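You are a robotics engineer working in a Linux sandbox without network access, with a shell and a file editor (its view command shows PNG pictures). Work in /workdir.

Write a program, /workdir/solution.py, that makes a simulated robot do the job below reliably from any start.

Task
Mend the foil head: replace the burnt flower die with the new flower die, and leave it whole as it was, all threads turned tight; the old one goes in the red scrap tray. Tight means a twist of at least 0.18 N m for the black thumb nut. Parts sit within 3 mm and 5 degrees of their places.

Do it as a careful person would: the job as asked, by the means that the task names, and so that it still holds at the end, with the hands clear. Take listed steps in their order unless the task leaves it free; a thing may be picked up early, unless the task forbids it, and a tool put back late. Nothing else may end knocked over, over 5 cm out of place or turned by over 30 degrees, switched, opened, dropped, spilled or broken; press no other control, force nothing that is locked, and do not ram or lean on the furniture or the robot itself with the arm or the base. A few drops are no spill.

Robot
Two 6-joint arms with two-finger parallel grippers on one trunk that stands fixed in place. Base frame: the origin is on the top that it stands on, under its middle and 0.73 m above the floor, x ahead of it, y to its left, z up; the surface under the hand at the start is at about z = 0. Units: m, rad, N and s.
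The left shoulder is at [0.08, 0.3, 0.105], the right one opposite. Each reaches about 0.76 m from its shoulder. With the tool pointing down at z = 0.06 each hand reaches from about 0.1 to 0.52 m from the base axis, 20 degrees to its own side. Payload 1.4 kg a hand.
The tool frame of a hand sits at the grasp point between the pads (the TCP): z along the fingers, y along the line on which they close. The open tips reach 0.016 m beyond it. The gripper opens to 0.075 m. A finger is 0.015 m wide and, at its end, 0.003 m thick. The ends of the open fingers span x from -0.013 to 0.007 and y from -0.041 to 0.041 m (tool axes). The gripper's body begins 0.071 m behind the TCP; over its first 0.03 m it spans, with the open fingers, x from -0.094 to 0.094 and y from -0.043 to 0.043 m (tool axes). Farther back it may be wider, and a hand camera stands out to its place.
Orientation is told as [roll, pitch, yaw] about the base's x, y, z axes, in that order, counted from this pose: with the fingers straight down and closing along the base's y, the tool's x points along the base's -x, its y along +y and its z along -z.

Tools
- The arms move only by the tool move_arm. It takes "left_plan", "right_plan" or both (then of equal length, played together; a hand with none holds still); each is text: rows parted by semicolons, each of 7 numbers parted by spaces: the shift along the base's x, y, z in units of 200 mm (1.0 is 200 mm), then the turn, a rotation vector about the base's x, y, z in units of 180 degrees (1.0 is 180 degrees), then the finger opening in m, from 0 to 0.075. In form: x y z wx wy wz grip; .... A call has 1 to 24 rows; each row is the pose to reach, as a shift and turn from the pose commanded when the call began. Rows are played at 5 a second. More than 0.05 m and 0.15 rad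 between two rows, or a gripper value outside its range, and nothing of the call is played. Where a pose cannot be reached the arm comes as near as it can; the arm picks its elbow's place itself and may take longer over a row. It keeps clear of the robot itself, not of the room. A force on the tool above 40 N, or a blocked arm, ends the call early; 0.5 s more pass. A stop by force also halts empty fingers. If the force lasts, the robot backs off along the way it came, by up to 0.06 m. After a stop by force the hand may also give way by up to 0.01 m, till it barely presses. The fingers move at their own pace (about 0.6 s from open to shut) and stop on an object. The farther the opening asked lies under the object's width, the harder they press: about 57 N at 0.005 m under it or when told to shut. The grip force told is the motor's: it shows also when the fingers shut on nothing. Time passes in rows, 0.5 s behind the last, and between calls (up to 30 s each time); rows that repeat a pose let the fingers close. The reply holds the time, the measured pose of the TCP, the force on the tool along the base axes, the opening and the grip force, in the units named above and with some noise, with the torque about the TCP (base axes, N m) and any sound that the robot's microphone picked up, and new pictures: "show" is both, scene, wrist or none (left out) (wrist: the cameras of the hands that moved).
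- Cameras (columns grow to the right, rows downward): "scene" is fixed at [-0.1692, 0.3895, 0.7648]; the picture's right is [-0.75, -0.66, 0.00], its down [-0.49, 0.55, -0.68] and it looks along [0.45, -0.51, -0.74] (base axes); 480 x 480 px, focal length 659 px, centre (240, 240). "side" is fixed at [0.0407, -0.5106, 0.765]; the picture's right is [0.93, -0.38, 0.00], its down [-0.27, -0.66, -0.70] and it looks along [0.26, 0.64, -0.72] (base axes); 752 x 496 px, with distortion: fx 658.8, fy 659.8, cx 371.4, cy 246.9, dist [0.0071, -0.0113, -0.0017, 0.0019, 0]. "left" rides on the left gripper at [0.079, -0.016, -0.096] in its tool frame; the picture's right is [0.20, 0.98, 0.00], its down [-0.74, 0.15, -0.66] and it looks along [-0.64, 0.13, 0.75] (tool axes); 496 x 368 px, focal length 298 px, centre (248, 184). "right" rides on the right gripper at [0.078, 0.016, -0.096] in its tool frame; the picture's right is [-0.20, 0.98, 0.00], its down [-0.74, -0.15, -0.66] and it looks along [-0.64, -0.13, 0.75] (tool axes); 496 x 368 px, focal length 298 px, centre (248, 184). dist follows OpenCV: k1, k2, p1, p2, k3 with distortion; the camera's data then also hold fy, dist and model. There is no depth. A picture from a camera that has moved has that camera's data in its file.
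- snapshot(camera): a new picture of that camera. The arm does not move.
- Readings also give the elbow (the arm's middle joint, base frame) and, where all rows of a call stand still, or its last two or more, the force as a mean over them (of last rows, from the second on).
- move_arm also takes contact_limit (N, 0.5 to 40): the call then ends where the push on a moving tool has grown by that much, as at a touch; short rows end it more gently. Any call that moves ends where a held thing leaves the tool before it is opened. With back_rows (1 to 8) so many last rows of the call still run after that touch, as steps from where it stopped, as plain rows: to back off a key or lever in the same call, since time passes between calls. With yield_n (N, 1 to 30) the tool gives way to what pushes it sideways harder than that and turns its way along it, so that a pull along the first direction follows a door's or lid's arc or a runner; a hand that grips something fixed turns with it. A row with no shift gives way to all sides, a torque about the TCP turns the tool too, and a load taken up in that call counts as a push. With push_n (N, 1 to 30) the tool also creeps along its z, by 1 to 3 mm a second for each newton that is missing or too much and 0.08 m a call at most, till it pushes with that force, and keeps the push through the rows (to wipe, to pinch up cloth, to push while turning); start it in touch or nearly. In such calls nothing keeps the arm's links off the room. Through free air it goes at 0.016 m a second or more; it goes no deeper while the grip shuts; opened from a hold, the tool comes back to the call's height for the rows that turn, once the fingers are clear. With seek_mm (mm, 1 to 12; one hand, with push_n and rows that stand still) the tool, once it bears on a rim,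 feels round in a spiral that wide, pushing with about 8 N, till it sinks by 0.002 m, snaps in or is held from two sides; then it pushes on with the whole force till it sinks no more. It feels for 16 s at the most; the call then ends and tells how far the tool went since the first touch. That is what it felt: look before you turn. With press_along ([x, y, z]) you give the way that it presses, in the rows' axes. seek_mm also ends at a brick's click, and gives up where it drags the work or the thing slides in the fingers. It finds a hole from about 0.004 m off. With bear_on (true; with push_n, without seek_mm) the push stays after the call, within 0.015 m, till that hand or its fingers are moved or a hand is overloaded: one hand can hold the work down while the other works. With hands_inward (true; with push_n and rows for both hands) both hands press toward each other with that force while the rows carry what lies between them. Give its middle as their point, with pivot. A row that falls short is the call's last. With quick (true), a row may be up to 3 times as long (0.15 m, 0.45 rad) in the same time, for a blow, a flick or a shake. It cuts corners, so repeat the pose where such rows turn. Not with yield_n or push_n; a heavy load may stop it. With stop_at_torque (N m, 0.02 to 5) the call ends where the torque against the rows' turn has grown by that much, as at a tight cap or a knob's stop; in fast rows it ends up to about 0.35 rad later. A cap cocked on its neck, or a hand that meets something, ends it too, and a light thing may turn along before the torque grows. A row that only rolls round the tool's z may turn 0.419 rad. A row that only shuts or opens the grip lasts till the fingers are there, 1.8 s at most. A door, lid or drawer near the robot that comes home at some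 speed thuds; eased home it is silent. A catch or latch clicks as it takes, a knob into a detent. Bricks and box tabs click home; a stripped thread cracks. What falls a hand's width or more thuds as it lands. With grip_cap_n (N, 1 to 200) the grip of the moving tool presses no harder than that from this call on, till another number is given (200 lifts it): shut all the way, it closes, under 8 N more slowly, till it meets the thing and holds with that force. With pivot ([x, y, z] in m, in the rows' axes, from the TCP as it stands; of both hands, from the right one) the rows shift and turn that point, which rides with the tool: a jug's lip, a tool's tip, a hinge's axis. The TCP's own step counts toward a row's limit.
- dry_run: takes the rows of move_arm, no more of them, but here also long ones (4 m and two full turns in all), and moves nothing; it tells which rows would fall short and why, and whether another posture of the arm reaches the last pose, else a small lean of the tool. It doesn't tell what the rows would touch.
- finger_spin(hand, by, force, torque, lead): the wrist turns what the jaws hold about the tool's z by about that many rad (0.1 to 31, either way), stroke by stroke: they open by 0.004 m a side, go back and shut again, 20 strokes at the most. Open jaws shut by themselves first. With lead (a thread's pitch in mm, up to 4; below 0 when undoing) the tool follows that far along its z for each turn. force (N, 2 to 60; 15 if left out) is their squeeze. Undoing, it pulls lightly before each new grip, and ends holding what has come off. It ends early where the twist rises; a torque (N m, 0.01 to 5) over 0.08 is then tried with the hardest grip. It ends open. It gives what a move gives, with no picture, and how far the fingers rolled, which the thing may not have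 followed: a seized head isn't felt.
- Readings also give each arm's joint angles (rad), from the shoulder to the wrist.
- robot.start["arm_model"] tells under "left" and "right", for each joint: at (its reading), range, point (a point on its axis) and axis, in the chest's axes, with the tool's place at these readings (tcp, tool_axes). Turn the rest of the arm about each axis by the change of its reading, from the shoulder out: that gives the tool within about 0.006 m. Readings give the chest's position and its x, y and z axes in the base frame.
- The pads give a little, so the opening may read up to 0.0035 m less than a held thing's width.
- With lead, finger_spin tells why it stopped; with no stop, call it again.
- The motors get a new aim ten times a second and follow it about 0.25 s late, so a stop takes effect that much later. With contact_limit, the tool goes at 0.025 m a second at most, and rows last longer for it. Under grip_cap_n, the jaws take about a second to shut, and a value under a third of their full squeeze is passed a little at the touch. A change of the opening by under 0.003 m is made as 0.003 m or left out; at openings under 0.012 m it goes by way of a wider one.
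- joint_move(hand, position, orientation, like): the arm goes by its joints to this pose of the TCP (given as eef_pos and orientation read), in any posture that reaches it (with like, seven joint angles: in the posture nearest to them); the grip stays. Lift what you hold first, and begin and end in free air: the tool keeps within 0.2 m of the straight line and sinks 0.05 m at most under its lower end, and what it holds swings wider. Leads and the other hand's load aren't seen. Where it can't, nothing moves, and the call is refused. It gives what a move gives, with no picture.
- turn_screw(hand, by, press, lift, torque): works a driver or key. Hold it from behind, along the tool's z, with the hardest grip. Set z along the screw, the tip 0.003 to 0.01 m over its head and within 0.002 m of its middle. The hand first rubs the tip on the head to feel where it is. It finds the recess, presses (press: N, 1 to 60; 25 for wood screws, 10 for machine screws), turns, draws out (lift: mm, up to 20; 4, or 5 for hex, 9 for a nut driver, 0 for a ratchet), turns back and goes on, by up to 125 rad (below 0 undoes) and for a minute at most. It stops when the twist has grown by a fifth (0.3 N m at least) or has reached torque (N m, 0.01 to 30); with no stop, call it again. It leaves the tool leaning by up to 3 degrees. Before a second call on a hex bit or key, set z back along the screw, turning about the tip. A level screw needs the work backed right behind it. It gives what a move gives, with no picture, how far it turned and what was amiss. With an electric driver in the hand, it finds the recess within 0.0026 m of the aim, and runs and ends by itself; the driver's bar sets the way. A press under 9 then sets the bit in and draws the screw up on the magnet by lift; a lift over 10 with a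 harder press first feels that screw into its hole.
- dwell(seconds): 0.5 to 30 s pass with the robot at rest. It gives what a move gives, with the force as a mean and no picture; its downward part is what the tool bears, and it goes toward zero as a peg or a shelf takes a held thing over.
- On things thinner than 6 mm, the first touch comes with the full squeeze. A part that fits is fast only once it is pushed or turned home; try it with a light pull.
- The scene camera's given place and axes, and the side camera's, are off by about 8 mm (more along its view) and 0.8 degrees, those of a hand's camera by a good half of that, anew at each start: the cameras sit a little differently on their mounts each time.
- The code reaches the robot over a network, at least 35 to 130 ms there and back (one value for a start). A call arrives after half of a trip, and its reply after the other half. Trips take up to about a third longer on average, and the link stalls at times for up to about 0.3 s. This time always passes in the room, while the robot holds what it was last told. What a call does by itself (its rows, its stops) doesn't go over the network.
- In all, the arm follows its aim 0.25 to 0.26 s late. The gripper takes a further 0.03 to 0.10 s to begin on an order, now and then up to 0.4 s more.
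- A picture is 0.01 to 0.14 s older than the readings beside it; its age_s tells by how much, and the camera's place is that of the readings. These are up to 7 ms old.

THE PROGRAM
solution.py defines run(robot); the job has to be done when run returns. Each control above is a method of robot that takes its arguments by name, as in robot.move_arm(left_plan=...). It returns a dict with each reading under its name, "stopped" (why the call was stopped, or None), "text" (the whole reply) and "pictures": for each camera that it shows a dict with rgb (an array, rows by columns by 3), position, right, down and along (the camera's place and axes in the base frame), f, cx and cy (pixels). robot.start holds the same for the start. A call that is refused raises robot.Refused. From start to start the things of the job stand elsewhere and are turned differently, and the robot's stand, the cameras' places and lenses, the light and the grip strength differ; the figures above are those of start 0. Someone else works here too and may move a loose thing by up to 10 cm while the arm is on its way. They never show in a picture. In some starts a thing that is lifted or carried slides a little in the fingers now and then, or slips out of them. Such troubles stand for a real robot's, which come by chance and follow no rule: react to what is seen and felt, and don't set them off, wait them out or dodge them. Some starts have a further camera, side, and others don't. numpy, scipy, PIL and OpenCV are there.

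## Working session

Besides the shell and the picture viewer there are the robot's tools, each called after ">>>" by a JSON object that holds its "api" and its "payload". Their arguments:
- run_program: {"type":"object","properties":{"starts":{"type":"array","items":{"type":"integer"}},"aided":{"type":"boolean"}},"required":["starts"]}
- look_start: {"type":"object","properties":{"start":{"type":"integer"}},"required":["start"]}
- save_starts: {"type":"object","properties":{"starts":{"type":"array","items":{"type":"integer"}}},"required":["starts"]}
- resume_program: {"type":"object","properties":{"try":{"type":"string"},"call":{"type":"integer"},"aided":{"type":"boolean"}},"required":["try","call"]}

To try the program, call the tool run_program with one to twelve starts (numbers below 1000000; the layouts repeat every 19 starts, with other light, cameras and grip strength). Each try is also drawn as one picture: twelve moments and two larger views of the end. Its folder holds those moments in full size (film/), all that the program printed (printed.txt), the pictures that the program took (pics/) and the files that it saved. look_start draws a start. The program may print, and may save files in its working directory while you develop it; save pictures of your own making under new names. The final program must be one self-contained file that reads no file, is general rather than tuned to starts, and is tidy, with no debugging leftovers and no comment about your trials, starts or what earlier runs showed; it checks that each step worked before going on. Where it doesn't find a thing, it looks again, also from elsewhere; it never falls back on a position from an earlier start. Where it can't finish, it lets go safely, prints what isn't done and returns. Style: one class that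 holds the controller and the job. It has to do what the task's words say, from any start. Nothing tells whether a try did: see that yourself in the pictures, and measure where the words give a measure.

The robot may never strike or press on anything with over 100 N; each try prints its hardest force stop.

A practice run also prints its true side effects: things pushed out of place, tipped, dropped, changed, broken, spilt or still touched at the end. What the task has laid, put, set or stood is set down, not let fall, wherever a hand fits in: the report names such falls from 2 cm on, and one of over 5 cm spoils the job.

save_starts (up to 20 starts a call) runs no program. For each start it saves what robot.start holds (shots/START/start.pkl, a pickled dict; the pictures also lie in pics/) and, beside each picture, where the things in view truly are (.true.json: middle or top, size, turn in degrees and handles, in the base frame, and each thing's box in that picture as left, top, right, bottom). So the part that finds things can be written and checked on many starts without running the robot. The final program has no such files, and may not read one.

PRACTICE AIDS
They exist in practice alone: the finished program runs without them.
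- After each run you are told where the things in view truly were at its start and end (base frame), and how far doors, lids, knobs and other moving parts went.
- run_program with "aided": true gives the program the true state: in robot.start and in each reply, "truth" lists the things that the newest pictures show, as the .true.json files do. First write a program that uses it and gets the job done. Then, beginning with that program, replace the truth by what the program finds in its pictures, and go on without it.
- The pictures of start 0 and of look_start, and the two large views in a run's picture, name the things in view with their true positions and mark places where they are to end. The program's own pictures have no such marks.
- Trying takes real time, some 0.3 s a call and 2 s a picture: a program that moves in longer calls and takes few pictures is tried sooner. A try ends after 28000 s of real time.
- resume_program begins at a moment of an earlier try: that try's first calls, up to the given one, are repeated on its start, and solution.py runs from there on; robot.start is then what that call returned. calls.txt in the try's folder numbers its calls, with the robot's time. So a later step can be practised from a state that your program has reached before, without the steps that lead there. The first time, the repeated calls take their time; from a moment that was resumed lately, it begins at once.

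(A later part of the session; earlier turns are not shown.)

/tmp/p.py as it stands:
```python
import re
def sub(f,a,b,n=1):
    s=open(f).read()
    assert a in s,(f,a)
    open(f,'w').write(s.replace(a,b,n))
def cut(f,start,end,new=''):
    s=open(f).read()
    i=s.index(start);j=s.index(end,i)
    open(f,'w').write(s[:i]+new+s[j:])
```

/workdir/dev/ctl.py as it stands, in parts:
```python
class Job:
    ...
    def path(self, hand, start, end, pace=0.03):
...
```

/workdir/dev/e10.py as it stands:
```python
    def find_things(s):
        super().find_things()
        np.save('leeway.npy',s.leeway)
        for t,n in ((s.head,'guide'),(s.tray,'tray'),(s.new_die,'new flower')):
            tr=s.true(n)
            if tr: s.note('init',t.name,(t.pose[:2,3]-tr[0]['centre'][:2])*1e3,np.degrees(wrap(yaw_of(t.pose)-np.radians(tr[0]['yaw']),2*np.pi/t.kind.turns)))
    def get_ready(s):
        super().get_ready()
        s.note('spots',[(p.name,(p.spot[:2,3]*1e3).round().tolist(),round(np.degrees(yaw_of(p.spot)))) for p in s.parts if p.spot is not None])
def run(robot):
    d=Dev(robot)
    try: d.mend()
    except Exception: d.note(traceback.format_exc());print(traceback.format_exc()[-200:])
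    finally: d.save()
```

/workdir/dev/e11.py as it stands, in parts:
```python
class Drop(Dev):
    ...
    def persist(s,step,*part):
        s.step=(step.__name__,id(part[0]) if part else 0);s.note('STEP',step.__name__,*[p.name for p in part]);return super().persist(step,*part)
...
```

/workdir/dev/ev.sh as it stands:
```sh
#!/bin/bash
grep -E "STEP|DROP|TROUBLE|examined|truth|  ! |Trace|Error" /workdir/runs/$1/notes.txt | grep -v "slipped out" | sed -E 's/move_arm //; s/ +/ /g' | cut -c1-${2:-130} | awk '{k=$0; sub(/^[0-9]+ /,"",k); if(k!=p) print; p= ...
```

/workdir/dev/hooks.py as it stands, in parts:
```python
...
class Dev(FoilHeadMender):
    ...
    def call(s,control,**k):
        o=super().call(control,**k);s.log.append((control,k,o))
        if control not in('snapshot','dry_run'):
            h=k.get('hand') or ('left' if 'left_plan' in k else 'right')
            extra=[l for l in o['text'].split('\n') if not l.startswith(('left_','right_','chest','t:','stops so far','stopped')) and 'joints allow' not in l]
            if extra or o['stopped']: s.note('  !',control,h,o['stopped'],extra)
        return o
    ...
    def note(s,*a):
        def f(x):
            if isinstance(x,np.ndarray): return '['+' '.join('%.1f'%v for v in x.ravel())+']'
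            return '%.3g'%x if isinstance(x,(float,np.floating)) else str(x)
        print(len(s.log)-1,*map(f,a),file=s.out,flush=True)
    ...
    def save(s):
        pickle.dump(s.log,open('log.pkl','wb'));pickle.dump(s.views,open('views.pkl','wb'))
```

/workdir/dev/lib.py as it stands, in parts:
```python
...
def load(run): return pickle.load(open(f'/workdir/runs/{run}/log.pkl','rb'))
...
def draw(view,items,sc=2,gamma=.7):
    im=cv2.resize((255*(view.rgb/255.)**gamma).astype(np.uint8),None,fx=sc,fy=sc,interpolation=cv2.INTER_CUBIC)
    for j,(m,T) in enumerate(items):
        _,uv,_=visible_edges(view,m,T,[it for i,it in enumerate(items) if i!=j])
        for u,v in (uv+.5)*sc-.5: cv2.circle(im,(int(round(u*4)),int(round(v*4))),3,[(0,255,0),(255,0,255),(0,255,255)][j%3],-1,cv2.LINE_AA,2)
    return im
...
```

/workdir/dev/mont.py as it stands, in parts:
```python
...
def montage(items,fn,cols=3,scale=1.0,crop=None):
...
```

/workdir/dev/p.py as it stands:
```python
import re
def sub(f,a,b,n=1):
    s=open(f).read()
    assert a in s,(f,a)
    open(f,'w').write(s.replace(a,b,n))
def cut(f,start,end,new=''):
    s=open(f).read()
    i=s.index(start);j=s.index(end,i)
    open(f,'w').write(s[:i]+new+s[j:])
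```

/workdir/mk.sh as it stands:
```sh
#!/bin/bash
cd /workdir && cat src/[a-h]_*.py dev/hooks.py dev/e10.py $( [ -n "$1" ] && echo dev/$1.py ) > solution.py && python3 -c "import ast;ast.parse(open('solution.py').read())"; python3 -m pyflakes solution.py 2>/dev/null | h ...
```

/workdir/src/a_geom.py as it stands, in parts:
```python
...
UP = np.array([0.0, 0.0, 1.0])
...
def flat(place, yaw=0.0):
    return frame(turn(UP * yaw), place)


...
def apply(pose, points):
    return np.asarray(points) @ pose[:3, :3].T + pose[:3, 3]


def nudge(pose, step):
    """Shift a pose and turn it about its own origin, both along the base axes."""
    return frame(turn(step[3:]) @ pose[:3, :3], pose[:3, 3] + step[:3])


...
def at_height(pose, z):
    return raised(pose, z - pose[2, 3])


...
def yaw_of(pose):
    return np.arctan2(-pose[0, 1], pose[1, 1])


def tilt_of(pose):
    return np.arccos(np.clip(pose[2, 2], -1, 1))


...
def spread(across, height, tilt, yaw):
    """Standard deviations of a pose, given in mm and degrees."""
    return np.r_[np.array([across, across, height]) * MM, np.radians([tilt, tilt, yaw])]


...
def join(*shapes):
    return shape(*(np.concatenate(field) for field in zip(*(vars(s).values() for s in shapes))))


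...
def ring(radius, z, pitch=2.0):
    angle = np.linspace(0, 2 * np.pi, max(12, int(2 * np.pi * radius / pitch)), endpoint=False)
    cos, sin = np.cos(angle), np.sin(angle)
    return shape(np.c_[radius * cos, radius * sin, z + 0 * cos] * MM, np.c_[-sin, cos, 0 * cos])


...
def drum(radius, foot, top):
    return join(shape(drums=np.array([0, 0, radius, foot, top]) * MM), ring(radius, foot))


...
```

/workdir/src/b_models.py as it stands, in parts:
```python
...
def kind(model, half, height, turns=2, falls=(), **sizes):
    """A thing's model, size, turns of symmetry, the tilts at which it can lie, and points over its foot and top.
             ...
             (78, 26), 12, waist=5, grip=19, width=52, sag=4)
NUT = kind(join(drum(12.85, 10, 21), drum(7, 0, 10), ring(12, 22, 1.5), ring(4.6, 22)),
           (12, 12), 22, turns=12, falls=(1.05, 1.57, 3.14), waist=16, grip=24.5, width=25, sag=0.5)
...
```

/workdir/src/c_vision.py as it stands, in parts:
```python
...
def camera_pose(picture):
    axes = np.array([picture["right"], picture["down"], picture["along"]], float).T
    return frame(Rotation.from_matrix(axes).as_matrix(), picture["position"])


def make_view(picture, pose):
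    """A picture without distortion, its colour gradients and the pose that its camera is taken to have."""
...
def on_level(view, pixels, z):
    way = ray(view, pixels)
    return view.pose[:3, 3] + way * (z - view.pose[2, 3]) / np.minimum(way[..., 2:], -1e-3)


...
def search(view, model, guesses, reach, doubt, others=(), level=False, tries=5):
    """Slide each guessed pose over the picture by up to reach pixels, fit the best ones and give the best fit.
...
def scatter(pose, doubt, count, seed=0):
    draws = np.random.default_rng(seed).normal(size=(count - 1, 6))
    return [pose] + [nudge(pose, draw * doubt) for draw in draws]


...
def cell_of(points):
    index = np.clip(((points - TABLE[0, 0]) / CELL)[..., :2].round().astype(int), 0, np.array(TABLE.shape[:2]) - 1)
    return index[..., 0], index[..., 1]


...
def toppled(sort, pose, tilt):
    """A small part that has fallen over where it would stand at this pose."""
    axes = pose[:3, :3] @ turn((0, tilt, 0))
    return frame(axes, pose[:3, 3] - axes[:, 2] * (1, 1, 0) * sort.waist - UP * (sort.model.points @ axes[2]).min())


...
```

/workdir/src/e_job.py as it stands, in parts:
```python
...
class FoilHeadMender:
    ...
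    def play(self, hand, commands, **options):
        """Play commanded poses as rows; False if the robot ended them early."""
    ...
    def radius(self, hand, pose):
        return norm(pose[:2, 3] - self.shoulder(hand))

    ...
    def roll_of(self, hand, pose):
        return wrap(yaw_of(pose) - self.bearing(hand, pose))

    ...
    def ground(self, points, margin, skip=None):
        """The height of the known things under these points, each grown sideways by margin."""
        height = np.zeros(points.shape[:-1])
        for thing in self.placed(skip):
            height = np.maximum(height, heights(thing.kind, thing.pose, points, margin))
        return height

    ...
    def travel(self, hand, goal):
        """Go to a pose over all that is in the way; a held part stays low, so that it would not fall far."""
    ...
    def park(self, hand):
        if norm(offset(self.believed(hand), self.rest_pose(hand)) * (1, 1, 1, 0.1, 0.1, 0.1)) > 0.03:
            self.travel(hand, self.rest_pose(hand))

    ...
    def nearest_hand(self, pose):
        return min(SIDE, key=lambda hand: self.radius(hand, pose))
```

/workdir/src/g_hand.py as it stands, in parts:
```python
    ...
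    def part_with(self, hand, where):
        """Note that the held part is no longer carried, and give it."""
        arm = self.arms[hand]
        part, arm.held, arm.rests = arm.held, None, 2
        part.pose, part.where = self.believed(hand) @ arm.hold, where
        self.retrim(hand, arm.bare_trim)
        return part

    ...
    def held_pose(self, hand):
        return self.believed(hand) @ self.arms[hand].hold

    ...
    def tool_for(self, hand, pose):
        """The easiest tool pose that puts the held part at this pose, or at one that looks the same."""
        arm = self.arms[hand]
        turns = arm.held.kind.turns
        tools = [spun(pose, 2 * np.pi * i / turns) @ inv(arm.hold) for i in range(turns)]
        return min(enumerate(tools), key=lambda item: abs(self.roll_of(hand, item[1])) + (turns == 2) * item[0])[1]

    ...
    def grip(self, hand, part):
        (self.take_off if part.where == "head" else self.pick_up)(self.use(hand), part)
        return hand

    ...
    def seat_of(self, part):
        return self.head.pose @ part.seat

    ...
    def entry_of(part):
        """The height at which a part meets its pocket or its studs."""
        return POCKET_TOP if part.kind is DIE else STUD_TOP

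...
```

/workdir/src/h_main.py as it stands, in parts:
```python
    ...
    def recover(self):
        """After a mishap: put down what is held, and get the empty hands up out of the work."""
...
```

>>> {"api": "run_program", "payload": {"starts": [61,63,60,65], "aided": true}}

```text
start 61: the program ran to its end; ended at 1455 s after 579 calls; force stops 0; side effects: none; picture: runs/024_start61/film.png
truly, at the start (base frame, m): new flower die middle [0.121, -0.015, 0.016], turned -20.0 degrees; black die frame middle [0.31, 0.22, 0.029], turned -90.0 degrees; silver foil guide middle [0.31, 0.22, 0.04], turned -90.0 degrees; black thumb nut middle [0.31, 0.284, 0.055], turned -90.0 degrees; black thumb nut middle [0.31, 0.156, 0.055], turned -90.0 degrees; burnt flower die middle [0.31, 0.22, 0.032], turned -90.0 degrees; scrap top [0.222, 0.396, 0.004], turned -114.0 degrees; white mouth seal middle [0.35, -0.345, 0.006], turned 90.0 degrees; silvered glass liner middle [0.365, -0.44, 0.078], turned 90.0 degrees; foil head leaflet middle [0.534, 0.117, 0.133], turned -95.0 degrees; red scrap tray middle [0.222, 0.396, 0.015], turned -114.0 degrees; black liner cushion middle [0.255, -0.455, 0.01], turned 90.0 degrees; flask foot middle [0.3, -0.57, 0.016], turned -90.0 degrees
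truly, at the end (base frame, m): new flower die middle [0.31, 0.22, 0.032], turned 90.0 degrees; black die frame middle [0.31, 0.22, 0.029], turned -90.0 degrees; silver foil guide middle [0.31, 0.221, 0.04], turned -90.0 degrees; black thumb nut middle [0.31, 0.284, 0.055], turned -34.0 degrees; black thumb nut middle [0.31, 0.156, 0.055], turned -31.0 degrees; burnt flower die middle [0.219, 0.391, 0.02], turned -113.0 degrees; scrap top [0.222, 0.396, 0.004], turned -114.0 degrees; orange shoulder ring middle [0.255, -0.365, 0.007], turned 90.0 degrees; red scrap tray middle [0.222, 0.396, 0.015], turned -114.0 degrees; white mouth seal middle [0.35, -0.345, 0.006], turned 90.0 degrees; silvered glass liner middle [0.365, -0.44, 0.078], turned 90.0 degrees; black liner cushion middle [0.255, -0.455, 0.01], turned 90.0 degrees; flask foot middle [0.3, -0.57, 0.016], turned -90.0 degrees; foil head leaflet middle [0.534, 0.117, 0.133], turned -95.0 degrees
 new die sits askew in the fingers. Done

start 63: the program ran to its end; ended at 1565 s after 607 calls; force stops 0; side effects: none; picture: runs/024_start63/film.png
truly, at the start (base frame, m): new flower die middle [0.18, 0.053, 0.016], turned -130.0 degrees; black die frame middle [0.31, -0.08, 0.029], turned -90.0 degrees; silver foil guide middle [0.31, -0.08, 0.04], turned -90.0 degrees; black thumb nut middle [0.31, -0.016, 0.055], turned -90.0 degrees; black thumb nut middle [0.31, -0.144, 0.055], turned -90.0 degrees; burnt flower die middle [0.31, -0.08, 0.032], turned -90.0 degrees; scrap top [0.305, 0.192, 0.004], turned -110.0 degrees; red scrap tray middle [0.305, 0.192, 0.015], turned -110.0 degrees; foil head leaflet middle [0.545, -0.084, 0.133], turned -73.0 degrees; orange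 shoulder ring middle [0.255, -0.665, 0.007], turned 90.0 degrees; silvered glass liner middle [0.365, -0.74, 0.078], turned 90.0 degrees
truly, at the end (base frame, m): new flower die middle [0.31, -0.08, 0.032], turned 180.0 degrees; black die frame middle [0.31, -0.08, 0.029], turned -90.0 degrees; silver foil guide middle [0.31, -0.08, 0.04], turned -90.0 degrees; black thumb nut middle [0.31, -0.016, 0.055], turned -7.0 degrees; black thumb nut middle [0.31, -0.144, 0.055], turned 7.0 degrees; burnt flower die middle [0.303, 0.192, 0.02], turned 69.0 degrees; scrap top [0.305, 0.192, 0.004], turned -110.0 degrees; red scrap tray middle [0.305, 0.192, 0.015], turned -110.0 degrees; white mouth seal middle [0.35, -0.645, 0.006], turned 90.0 degrees; orange shoulder ring middle [0.255, -0.665, 0.007], turned 90.0 degrees; foil head leaflet middle [0.545, -0.084, 0.133], turned -73.0 degrees; silvered glass liner middle [0.365, -0.74, 0.078], turned 90.0 degrees
 thumb nut is not where it was. Done

start 60: the program ran to its end; ended at 1492 s after 627 calls; force stops 0; side effects: none; picture: runs/024_start60/film.png
truly, at the start (base frame, m): new flower die middle [0.363, -0.234, 0.016], turned 172.0 degrees; black die frame middle [0.31, -0.08, 0.029], turned -90.0 degrees; silver foil guide middle [0.31, -0.08, 0.04], turned -90.0 degrees; black thumb nut middle [0.31, -0.016, 0.055], turned -90.0 degrees; black thumb nut middle [0.31, -0.144, 0.055], turned -90.0 degrees; burnt flower die middle [0.31, -0.08, 0.032], turned -90.0 degrees; scrap top [0.235, 0.153, 0.004], turned -89.0 degrees; foil head leaflet middle [0.554, -0.135, 0.133], turned -95.0 degrees; red scrap tray middle [0.235, 0.153, 0.015], turned -89.0 degrees; white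 mouth seal middle [0.35, -0.645, 0.006], turned 90.0 degrees
truly, at the end (base frame, m): new flower die middle [0.31, -0.08, 0.032], turned 180.0 degrees; black die frame middle [0.31, -0.08, 0.029], turned -90.0 degrees; silver foil guide middle [0.31, -0.08, 0.04], turned -90.0 degrees; black thumb nut middle [0.31, -0.016, 0.055], turned -95.0 degrees; black thumb nut middle [0.31, -0.144, 0.055], turned -17.0 degrees; burnt flower die middle [0.234, 0.154, 0.02], turned 90.0 degrees; scrap top [0.235, 0.153, 0.004], turned -89.0 degrees; red scrap tray middle [0.235, 0.153, 0.015], turned -89.0 degrees; white mouth seal middle [0.35, -0.645, 0.006], turned 90.0 degrees; foil head leaflet middle [0.554, -0.135, 0.133], turned -95.0 degrees; orange shoulder ring middle [0.255, -0.665, 0.007], turned 90.0 degrees; silvered glass liner middle [0.365, -0.74, 0.078], turned 90.0 degrees; black liner cushion middle [0.255, -0.755, 0.01], turned 90.0 degrees
 thumb nut is not where it was. Done

start 65: the program ran to its end; ended at 1574 s after 630 calls; force stops 0; side effects: none; picture: runs/024_start65/film.png
truly, at the start (base frame, m): new flower die middle [0.07, -0.148, 0.016], turned -111.0 degrees; black die frame middle [0.26, -0.08, 0.029], turned -90.0 degrees; silver foil guide middle [0.26, -0.08, 0.04], turned -90.0 degrees; black thumb nut middle [0.26, -0.016, 0.055], turned -90.0 degrees; black thumb nut middle [0.26, -0.144, 0.055], turned -90.0 degrees; burnt flower die middle [0.26, -0.08, 0.032], turned -90.0 degrees; scrap top [0.243, 0.107, 0.004], turned -95.0 degrees; red scrap tray middle [0.243, 0.107, 0.015], turned -95.0 degrees; foil head leaflet middle [0.515, 0.001, 0.133], turned -85.0 degrees; white mouth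 seal middle [0.3, -0.645, 0.006], turned 90.0 degrees; orange shoulder ring middle [0.205, -0.665, 0.007], turned 90.0 degrees
truly, at the end (base frame, m): new flower die middle [0.26, -0.08, 0.032], turned -90.0 degrees; black die frame middle [0.26, -0.08, 0.029], turned -90.0 degrees; silver foil guide middle [0.26, -0.08, 0.04], turned -90.0 degrees; black thumb nut middle [0.26, -0.016, 0.055], turned -126.0 degrees; black thumb nut middle [0.26, -0.144, 0.055], turned -16.0 degrees; burnt flower die middle [0.245, 0.11, 0.02], turned -94.0 degrees; scrap top [0.243, 0.107, 0.004], turned -95.0 degrees; red scrap tray middle [0.243, 0.107, 0.015], turned -95.0 degrees; white mouth seal middle [0.3, -0.645, 0.006], turned 90.0 degrees; orange shoulder ring middle [0.205, -0.665, 0.007], turned 90.0 degrees; foil head leaflet middle [0.515, 0.001, 0.133], turned -85.0 degrees; silvered glass liner middle [0.315, -0.74, 0.078], turned 90.0 degrees
 foil guide slipped out of the fingers.  new die slipped out of the fingers. Done
```

```bash
cd /workdir; ls runs/023_start61/pics | grep png | tr '\n' ' '; cat dev/mont.py
```

```text
000_left.png 000_right.png 000_scene.png 000_side.png 002_left.png 008_right.png 011_scene.png 012_side.png 014_left.png 017_left.png 019_left.png 022_left.png 024_left.png 028_right.png 031_right.png 033_right.png 036_right.png 038_right.png 044_left.png 046_left.png 049_left.png 051_left.png 141_left.png 1431_left.png 1433_left.png 1435_left.png 1437_left.png 1444_left.png 1446_left.png 1448_left.png 1450_left.png 1458_left.png 1460_left.png 1462_left.png 1464_left.png 146_left.png 1471_left.png 1473_left.png 1475_left.png 1477_left.png 1484_left.png 1486_left.png 1488_left.png 1490_left.png 149_left.png 151_left.png 155_left.png 157_left.png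 162_left.png 167_left.png 169_left.png 175_left.png 179_left.png 181_left.png 183_left.png 185_left.png 269_left.png 273_left.png 280_left.png 283_left.png 285_left.png 290_left.png 293_left.png 296_left.png 303_left.png 307_left.png 309_left.png 312_left.png 315_left.png 318_left.png 325_left.png 329_left.png 331_left.png 334_left.png 337_left.png 340_left.png 343_left.png 350_left.png 356_left.png 359_left.png 364_left.png 368_left.png 371_left.png 378_left.png 387_left.png 391_left.png 394_left.png 399_left.png 403_left.png 406_left.png 407_left.png 409_left.png 410_left.png 416_left.png 420_left.png 423_left.png 428_left.png 432_left.png 434_left.png 437_left.png 446_left.png 448_left.png 450_left.png 454_left.png 458_left.png 461_left.png 465_left.png 472_left.png 475_left.png 477_left.png 481_left.png 485_left.png 489_left.png 490_left.png 492_left.png 493_left.png 504_left.png 506_left.png 508_left.png 512_left.png 514_left.png 516_left.png 518_left.png import sys,pickle,numpy as np
from PIL import Image,ImageDraw
def pics(run):
    log=pickle.load(open(f'{run}/log.pkl','rb'))
    out=[]
    for i,(n,k,o) in enumerate(log):
        for c,p in (o.get('pictures') or {}).items(): out.append((i,c,p))
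    return log,out
def montage(items,fn,cols=3,scale=1.0,crop=None):
    ims=[]
    for lab,im in items:
        im=Image.fromarray(im) if not isinstance(im,Image.Image) else im
        if crop: im=im.crop(crop)
        if scale!=1: im=im.resize((int(im.width*scale),int(im.height*scale)),Image.LANCZOS)
        im=im.copy();ImageDraw.Draw(im).text((3,3),str(lab),fill=(0,255,255)); ims.append(im)
    w=max(i.width for i in ims);h=max(i.height for i in ims)
    W=Image.new('RGB',(w*min(cols,len(ims)),h*((len(ims)+cols-1)//cols)))
    for j,im in enumerate(ims): W.paste(im,(w*(j%cols),h*(j//cols)))
    W.save(fn)
if __name__=='__main__':
    log,P=pics(sys.argv[1])
    sel=sys.argv[2] if len(sys.argv)>2 else 'all'
    if sel=='all': it=[(f'{i} {c}',p['rgb']) for i,c,p in P if i>0 and c in('left','right')]
    else:
        ids=[int(x) for x in sel.split(',')]; it=[(f'{i} {c}',p['rgb']) for j in ids for i,c,p in P if i==j]
    montage(it,'/tmp/m.png',int(sys.argv[3]) if len(sys.argv)>3 else 3,float(sys.argv[4]) if len(sys.argv)>4 else 1,eval(sys.argv[5]) if len(sys.argv)>5 else None)
```

```bash
cd /workdir; grep snapshot runs/023_start61/calls.txt | awk '{printf "%s(%d) ",$1,$2}' | tail -c 1200; echo; tail -3 runs/023_start61/calls.txt; cat > /tmp/mm.py <<'EOF'
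import sys,glob
sys.path.insert(0,'/workdir/dev')
from mont import montage
from PIL import Image
run=sys.argv[1]
it=[(i,Image.open(glob.glob(f'/workdir/runs/{run}/pics/{int(i):03d}_*.png')[0]).convert('RGB').point(lambda v:255*(v/255)**.65)) for i in sys.argv[2].split(',')]
montage(it,'/tmp/m.png',int(sys.argv[3]),float(sys.argv[4]),eval(sys.argv[5]) if len(sys.argv)>5 else None)
EOF
cp /tmp/mm.py dev/mm.py; python3 dev/mm.py 023_start61 141,146,149,151,155,157,162,167,169,175,179,1431 4 0.7
```

```text
2(2) 6(15) 8(20) 9(21) 11(24) 13(28) 15(32) 17(36) 19(39) 22(47) 24(51) 26(54) 28(58) 30(62) 34(94) 36(99) 38(104) 40(108) 112(310) 117(319) 119(322) 121(327) 124(341) 126(344) 131(357) 135(363) 137(367) 143(377) 146(384) 148(388) 150(393) 152(397) 228(602) 232(610) 239(620) 242(626) 244(627) 248(640) 251(646) 254(653) 261(665) 264(671) 266(673) 269(681) 272(687) 275(692) 282(702) 285(707) 287(709) 290(716) 293(720) 296(725) 299(730) 306(740) 311(750) 314(753) 319(761) 323(767) 326(775) 333(783) 341(793) 345(798) 348(800) 353(809) 357(815) 360(822) 361(822) 363(827) 364(827) 369(835) 373(841) 376(844) 381(852) 385(858) 387(863) 390(873) 398(895) 400(899) 402(902) 406(910) 410(916) 413(922) 416(933) 423(950) 426(957) 428(960) 432(968) 436(973) 439(980) 440(981) 442(986) 443(986) 454(1014) 456(1017) 458(1022) 461(1037) 463(1042) 465(1046) 467(1050) 1364(2435) 1366(2440) 1368(2444) 1370(2449) 1377(2464) 1379(2468) 1381(2472) 1383(2477) 1390(2492) 1392(2496) 1394(2501) 1396(2506) 1403(2521) 1405(2525) 1407(2529) 1409(2534) 1416(2549) 1418(2553) 1420(2558) 1422(2563) 
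1425 2572.2 s move_arm
1426 2573.4 s move_arm
1427 2577.2 s move_arm
```

View /tmp/m.png

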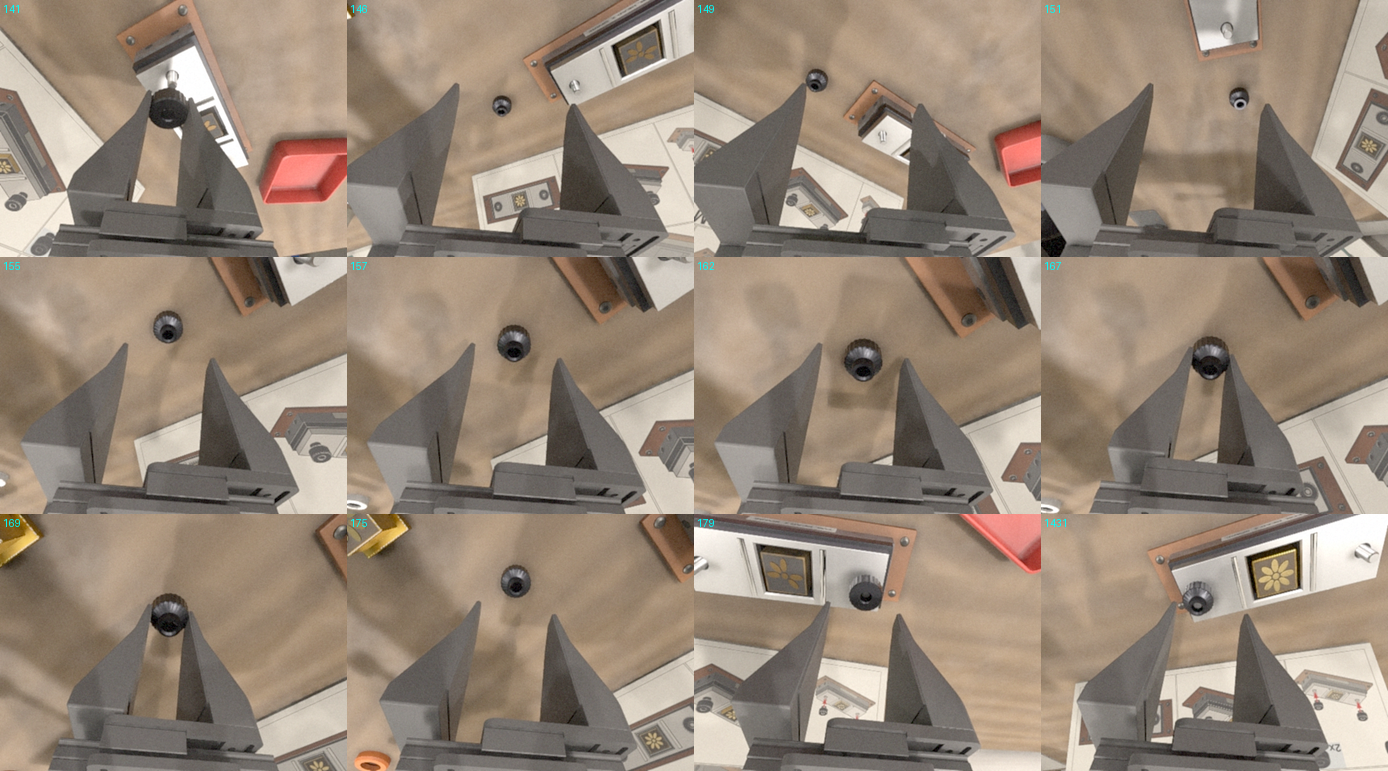

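```bash
cd /workdir; cat > /tmp/z.py <<'EOF'
import sys,glob
sys.path.insert(0,'/workdir/dev')
from mont import montage
from PIL import Image
it=[]
for i,(u,v) in {146:(222,150),151:(283,140),155:(240,100),157:(238,122),162:(243,147),167:(243,145),179:(245,113),1431:(223,123)}.items():
    im=Image.open(glob.glob(f'/workdir/runs/023_start61/pics/{i:03d}_*.png')[0]).convert('RGB').point(lambda v:255*(v/255)**.5)
    it.append((i,im.crop((u-42,v-42,u+42,v+42)).resize((336,336),Image.BICUBIC)))
montage(it,'/tmp/m.png',4)
EOF
python3 /tmp/z.py; ls runs | tr '\n' ' '; cat runs/023_start61/pics/162_left.json | head -c 600
```

```text
002_start0 003_start0 003_start1 003_start10 003_start12 003_start16 003_start17 003_start2 003_start9 004_start1 004_start3 005_start9 006_start2 007_start2 008_start2 009_start2 010_start2 011_start0 011_start10 011_start16 011_start2 012_start0 012_start16 013_start2 014_start0 014_start10 014_start11 014_start17 014_start2 014_start7 015_start10 015_start13 015_start17 015_start4 016_start13 017_start23 017_start29 018_start20 018_start21 018_start22 018_start24 018_start25 018_start26 018_start27 018_start28 019_start30 019_start31 020_start32 020_start33 020_start34 020_start35 021_start36 021_start37 021_start38 021_start39 021_start42 021_start47 021_start49 021_start50 021_start52 021_start54 022_start49 023_start55 023_start56 023_start57 023_start58 023_start59 023_start60 023_start61 023_start62 023_start63 023_start64 023_start65 023_start66 024_start60 024_start61 024_start63 024_start65 {"position": [0.2659, 0.1186, 0.1296], "right": [0.6845, 0.7274, 0.0479], "down": [0.5764, -0.5802, 0.5755], "along": [0.4465, -0.3663, -0.8164], "f": 298.3, "cx": 248.0, "cy": 184.0, "age_s": 0.025}
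```

View /tmp/m.png

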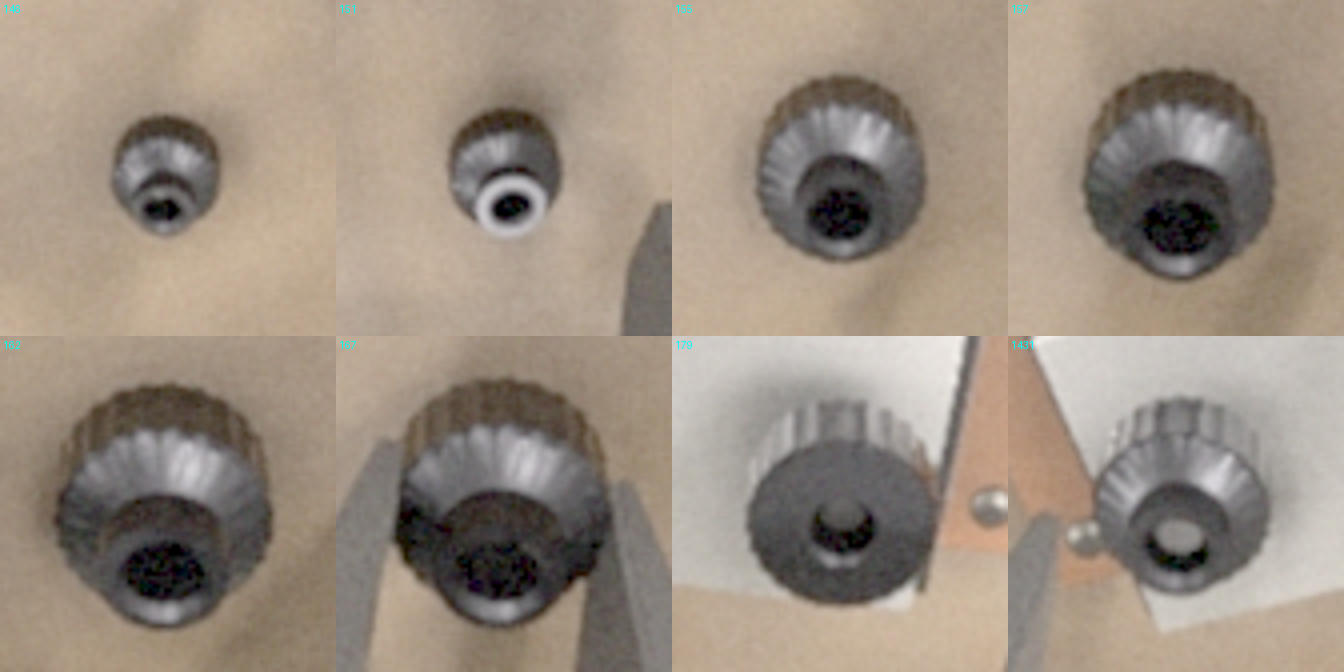

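```bash
cd /workdir; for r in 63 60 65; do echo; echo $r; ls runs/023_start$r/pics | grep png | sed 's/.png//; s/_left/L/; s/_right/R/' | sort -n | tr '\n' ' '; done; echo; bash dev/ev.sh 024_start65; bash dev/ev.sh 024_start61; grep -n -B12 TROUBLE runs/024_start61/notes.txt | cut -c1-150
```

```text
63
000L 000R 000_scene 000_side 002L 006R 009_scene 010_side 012L 015L 017L 020L 022L 026R 029R 031R 034R 036R 040R 043R 046R 048R 144R 150R 152R 154R 158R 160R 164R 169R 171R 177R 182R 184R 186R 190R 192R 196R 201R 203R 210R 215R 217R 219R 223R 225R 229R 233R 235R 242R 246R 248R 250R 254R 256R 260R 264R 266R 273R 277R 279R 281R 285R 287R 291R 295R 297R 305R 308R 310R 312R 314R 396R 399R 405R 408R 410R 414R 418R 421R 429R 432R 434R 437R 440R 444R 450R 453R 455R 458R 461R 464R 471R 477L 479L 484L 488L 491L 493L 500L 506R 509R 514R 518R 520R 521R 524R 525R 532R 535R 537R 542R 546R 549R 554R 562R 565R 568R 573R 581R 583R 585R 589R 592R 597R 601R 603R 606R 613R 616R 618R 623R 627R 629R 630R 632R 633R 718R 721R 723R 728R 732R 736R 737R 740R 741R 817R 
60
000L 000R 000_scene 000_side 002L 008R 011_scene 012_side 014L 017L 019L 022L 024L 028R 031R 033R 036R 038R 042R 045R 047R 050R 146R 149R 157R 160R 162R 164R 166R 253R 257R 266R 269R 271R 274R 277R 280R 287R 290R 292R 295R 298R 301R 310R 313R 315R 318R 321R 323R 330R 336L 338L 345L 349L 352L 354L 360L 365R 367R 371R 375R 377R 378R 384R 385R 391R 392R 394R 395R 400R 404R 407R 413R 417R 419R 424R 433R 436R 439R 444R 448R 450R 453R 460R 465R 467R 469R 474R 477R 482R 486R 488R 489R 491R 492R 577R 581R 584R 590R 594R 596R 597R 600R 601R 694R 
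65
000L 000R 000_scene 000_side 002L 010R 015_scene 016_side 018L 021L 023L 026L 028L 032R 035R 037R 040R 042R 046R 049R 051R 054R 141R 145R 151R 154R 157R 159R 161R 253R 257R 264R 267R 269R 273R 277R 280R 286R 289R 292R 297R 300R 303R 310R 313R 315R 318R 321R 324R 333R 340R 344R 347R 352R 356R 361R 368R 375L 378L 385L 389L 391L 393L 399L 405R 410R 412R 414R 416R 418R 420R 424R 427R 433R 437R 439R 440R 443R 444R 449R 452R 454R 459R 463R 466R 468R 476R 479R 481R 486R 490R 493R 497R 505R 508R 510R 515R 519R 521R 522R 524R 525R 609R 613R 616R 623R 627R 629R 630R 634R 635R 717R 
217 ! right stopped in row 12 (right hand): the held thing left the tool; the commanded pose is now the measured one []
225 examined foil guide 2492 30 0.68 3 [260.4 -87.6 32.0] 1.58
225 truth [([0.26, -0.08, 0.04], -90.0, 0)]
335 ! right stopped in row 4 (right hand): the held thing left the tool; the commanded pose is now the measured one []
344 examined new die 0 6 0.494 2 [69.8 -157.2 2.0] 1.63
344 truth [([0.069, -0.145, 0.016], -110.0, 0)]
368 truth [([0.258, -0.081, 0.048], -90.0, 2)]
373 truth [([0.26, -0.08, 0.032], -90.0, 0)]
392 truth [([0.259, -0.079, 0.072], -90.0, 2)]
400 truth [([0.26, -0.08, 0.029], -90.0, 0)]
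418 truth [([0.259, -0.079, 0.071], -90.0, 0)]
425 truth [([0.26, -0.08, 0.04], -90.0, 0)]
444 truth [([0.145, 0.069, 0.011], -41.0, 0), ([0.259, -0.145, 0.078], 11.0, 2)]
502 ! right stopped in row 13 (right hand): the torque grew by the amount asked; the commanded pose is now the measured one []
517 truth [([0.145, 0.069, 0.011], -41.0, 0), ([0.26, -0.144, 0.055], -16.0, 0)]
542 truth [([0.261, -0.016, 0.079], 1.0, 1), ([0.26, -0.144, 0.055], -16.0, 0)]
612 ! right stopped in row 4 (right hand): the torque grew by the amount asked; the commanded pose is now the measured one []
627 truth [([0.26, -0.016, 0.055], -126.0, 0), ([0.26, -0.144, 0.055], -16.0, 0)]
285 TROUBLE the new die sits askew in the fingers
324 truth [([0.309, 0.22, 0.047], 90.0, 2)]
329 truth [([0.31, 0.22, 0.032], 90.0, 0)]
350 truth [([0.311, 0.22, 0.071], -90.0, 1)]
358 truth [([0.31, 0.22, 0.029], -90.0, 0)]
377 truth [([0.312, 0.22, 0.072], -90.0, 1)]
384 truth [([0.31, 0.221, 0.04], -90.0, 0)]
403 truth [([0.13, 0.105, 0.011], -134.0, 0), ([0.309, 0.154, 0.077], -1.0, 1)]
463 ! left stopped in row 15 (left hand): the torque grew by the amount asked; the commanded pose is now the measured one []
480 truth [([0.13, 0.105, 0.011], -134.0, 0), ([0.31, 0.156, 0.055], -31.0, 0)]
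504 truth [([0.31, 0.282, 0.079], 1.0, 2), ([0.31, 0.156, 0.055], -31.0, 0)]
559 ! left stopped in row 15 (left hand): the torque grew by the amount asked; the commanded pose is now the measured one []
576 truth [([0.31, 0.284, 0.055], -34.0, 0), ([0.31, 0.156, 0.055], -31.0, 0)]
148-271 dry left 2 every row is in reach
149-272 travel left [111.3 -15.7 54.6] top 83.5 miss [0.1 -3.0 -2.1 -0.6 -0.2 -0.1]
150-273 part new die 0.649 0.649 291 [0.1 0.1 -0.7 1.3 -0.3 0.1]
151-274 dry left 2 every row is in reach
152-275 travel left [111.5 -15.8 51.6] top 56.9 miss [-1.4 -0.4 -2.2 0.1 0.0 -0.1]
153-277 settle left [0.2 1.1 -1.1 0.4 -0.1 -0.2]
154-278 part new die 0.689 0.689 276 [0.6 -0.8 1.5 -0.2 -0.9 0.7]
155-279 grasp [0.6 0.6 1.4 0.2 -0.2 0.1]
156-280 closed new die 31.8
157-282 hold new die 0.601 219 [0.3 0.3 -0.3 -0.0 -0.3 -0.3] [-5.5 0.3 30.3]
158-284 travel left [305.0 220.8 66.6] top 106 miss [-1.2 -0.4 -2.9 -0.2 1.0 0.4]
159-285 hold new die 0.644 220 [0.1 -0.3 0.6 0.4 0.4 0.2] [-5.4 -0.1 30.9]
160:285 TROUBLE the new die sits askew in the fingers
```

```bash
cd /workdir; python3 dev/mm.py 023_start63 144,150,152,154,158,160,164,169,171,177,182,190,201,203,210,223,235,242,266,273,297,305,308,310 6 0.47
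```

```text
(no output)
```

View /tmp/m.png

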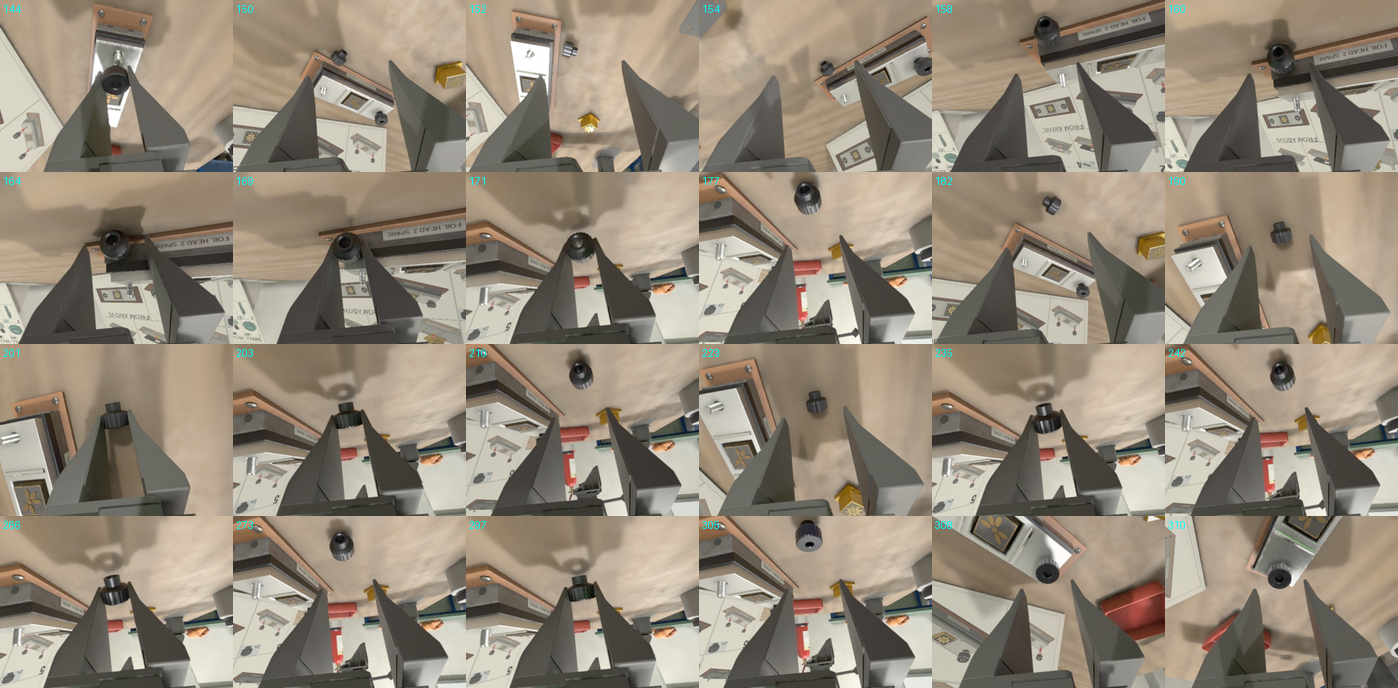

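```bash
cd /workdir; nproc; cat > dev/e14.py <<'EOF'
class Loop(Dev):
    """practice only: drops one kind of part again and again, to exercise the recovery"""
    def truth_now(s,part):
        for c in s.fixed_cameras: s.call('snapshot',camera=c)
        name={'new die':'new flower','burnt die':'burnt'}.get(part.name,part.name)
        for n,k,o in s.log[:-4:-1]:
            l=[t for t in o.get('truth') or [] if name in t['name'] and 'centre' in t]
            if part.kind is NUT: l=[t for t in l if norm(np.array(t['centre'])-(s.seat_of(s.nuts[1])[:3,3]+UP*.011))>.012]
            if l: return l[0]
    def grasp_for(s,hand,part):
        g=super().grasp_for(hand,part)
        if tilt_of(part.pose)>.15: s.note('  grasp_for',hand,'part tilt',np.degrees(tilt_of(part.pose)),'lean',180-np.degrees(tilt_of(g)),'left',180-np.degrees(tilt_of(inv(g)@part.pose)),'roll',s.roll_of(hand,g),'r',s.radius(hand,g))
        return g
    def drop(s,part):
        hand=s.grip(s.nearest_hand(part.pose),part);arm=s.arms[hand];rng=s.rng
        seat=s.seat_of(part)
        while True:
            p=seat[:2,3]+rng.normal(size=2)*SPREAD
            goal=flat((*p,0),yaw_of(seat)+rng.normal()*.3)
            if .18<s.radius(hand,goal)<.42 and s.leeway[cell_of(goal[:3,3])]>.05 and p[0]<seat[0,3]+.02: break
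        over=s.ground(apply(goal,part.kind.hull),.015).max()
        z=max(s.entry_of(part)+.012 if rng.random()<.7 else 0,over+.015)
        s.travel(hand,s.tool_for(hand,at_height(goal,z)))
        s.note('DROP',part.name,s.held_pose(hand)[:3,3]*1e3)
        arm.grip=min(.075,part.kind.width+.012);step=np.r_[rng.normal(size=2)*.008,0,0,0,0]
        s.play(hand,[nudge(arm.command,step),nudge(arm.command,2*step)]);arm.grip=0.0
        try: s.play(hand,[arm.command]*2)
        except RuntimeError: pass
        if arm.held: s.part_with(hand,'lost')
    def mend(s):
        s.rng=np.random.default_rng(int(abs(s.robot.start['left_eef_pos'][0])*1e6)+SEED)
        s.persist(s.get_ready)
        part=dict(nut=s.nuts[0],die=s.new_die,old=s.old_die,frame=s.frame,guide=s.guide)[WHICH]
        for p in dict(nut=[s.nuts[0]],die=[],guide=[*s.nuts,s.guide],frame=[*s.nuts,s.guide,s.frame],old=[*s.nuts,s.guide,s.frame,s.old_die])[WHICH]: s.persist(s.lay_aside,p)
        s.res=[]
        for k in range(COUNT):
            try: s.drop(part);s.recover()
            except RuntimeError as e: s.note('TROUBLE in drop',e);s.res.append('x');s.recover();s.persist(s.lay_aside,part);continue
            t=s.truth_now(part);s.note('LANDED',t and (t['centre'],t['tilt']));n=len(s.log)
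            try: s.persist(s.lay_aside,part);ok=True
            except RuntimeError as e: ok=False
            if ok: s.park(s.nearest_hand(part.pose))
            u=s.truth_now(part);ok=ok and (u is None or u['tilt']<5 and u['centre'][2]<part.kind.height/2+.002)
            s.note('RESULT',ok,len(s.log)-n,u and (u['centre'],u['tilt']))
            s.res.append('%s:%s%d'%(t and int(t['tilt']),'' if ok else 'FAIL',len(s.log)-n))
            if not ok: break
def run(robot):
    d=Loop(robot);d.res=[]
    import io,contextlib
    try:
        with contextlib.redirect_stdout(io.StringIO()): d.mend()
    except Exception: d.note(traceback.format_exc());print(traceback.format_exc()[-200:])
    finally: print(*d.res);d.save()
SEED=0;WHICH='nut';COUNT=8;SPREAD=(.035,.045)
EOF
sed -i 's/STEP|DROP|/STEP|DROP|LANDED|RESULT|grasp_for|/' dev/ev.sh
cat > /tmp/nf.py <<'EOF'
exec(open('/workdir/dev/lib.py').read())
import json
from PIL import Image
from scipy.optimize import minimize
def V(i):
    f=glob.glob(f'/workdir/runs/023_start61/pics/{i:03d}_*.png')[0];p=json.load(open(f[:-3]+'json'));p['rgb']=np.array(Image.open(f).convert('RGB'))
    return make_view(p,camera_pose(p))
def nut(rk=12.85,zk=11,zc=6,rc=7.5,rb=4.6):
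    return join(drum(rk,zk,21),drum(rc,0,zc),ring(rc,zc),ring(rb,0),ring(12,22,1.5),ring(4.6,22))
px={146:(222,150),151:(283,140),155:(240,100),157:(238,122),162:(243,147),167:(243,145)}
vs={i:V(i) for i in px}
def poses(m):
    out={}
    for i,v in vs.items():
        T=flat(on_level(v,px[i],.011)*(1,1,0));T=toppled(NUT,T,3.14159)
        out[i]=search(v,m,scatter(T,spread(0,5,2,0),30),14,spread(10,10,3,3))
    return out
for name,vals in dict(zk=(9,10,11,12,13),zc=(4,5,6,7,8),rc=(6.5,7,7.5,8,8.5),rb=(4,4.5,5,5.5)).items():
    print(name,[(x,round(np.mean([f.match for f in poses(nut(**{name:x})).values()]),3)) for x in vals])
m=nut();P=poses(m)
montage([(f'{i} {P[i].match:.2f}',draw(vs[i],[(m,P[i].pose)],4,.5)[4*(px[i][1]-42):4*(px[i][1]+42),4*(px[i][0]-42):4*(px[i][0]+42)]) for i in px],'/tmp/m.png',3)
EOF
python3 /tmp/nf.py
```

```text
2
zk [(9, np.float64(0.712)), (10, np.float64(0.715)), (11, np.float64(0.704)), (12, np.float64(0.677)), (13, np.float64(0.632))]
zc [(4, np.float64(0.675)), (5, np.float64(0.695)), (6, np.float64(0.704)), (7, np.float64(0.703)), (8, np.float64(0.661))]
rc [(6.5, np.float64(0.622)), (7, np.float64(0.675)), (7.5, np.float64(0.704)), (8, np.float64(0.66)), (8.5, np.float64(0.585))]
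rb [(4, np.float64(0.708)), (4.5, np.float64(0.708)), (5, np.float64(0.698)), (5.5, np.float64(0.686))]
```

View /tmp/m.png

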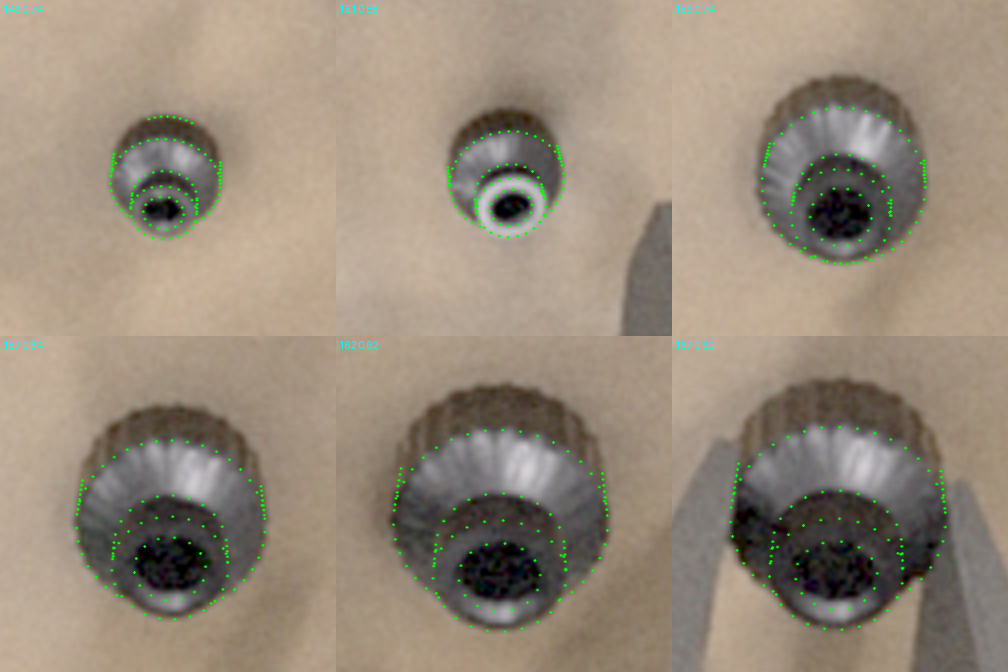

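```bash
cd /workdir; cat > /tmp/e.py <<'EOF'
exec(open('/workdir/dev/p.py').read())
sub('src/b_models.py','NUT = kind(join(drum(12.85, 10, 21), drum(7, 0, 10), ring(12, 22, 1.5), ring(4.6, 22)),','NUT = kind(join(drum(12.85, 10, 21), drum(7.5, 0, 6.2), ring(7.5, 6.2), ring(4.3, 0), ring(12.85, 21, 3), ring(12, 22, 1.5),\n                ring(4.6, 22)),')
EOF
python3 /tmp/e.py; ./mk.sh e14
```

```text
(no output)
```

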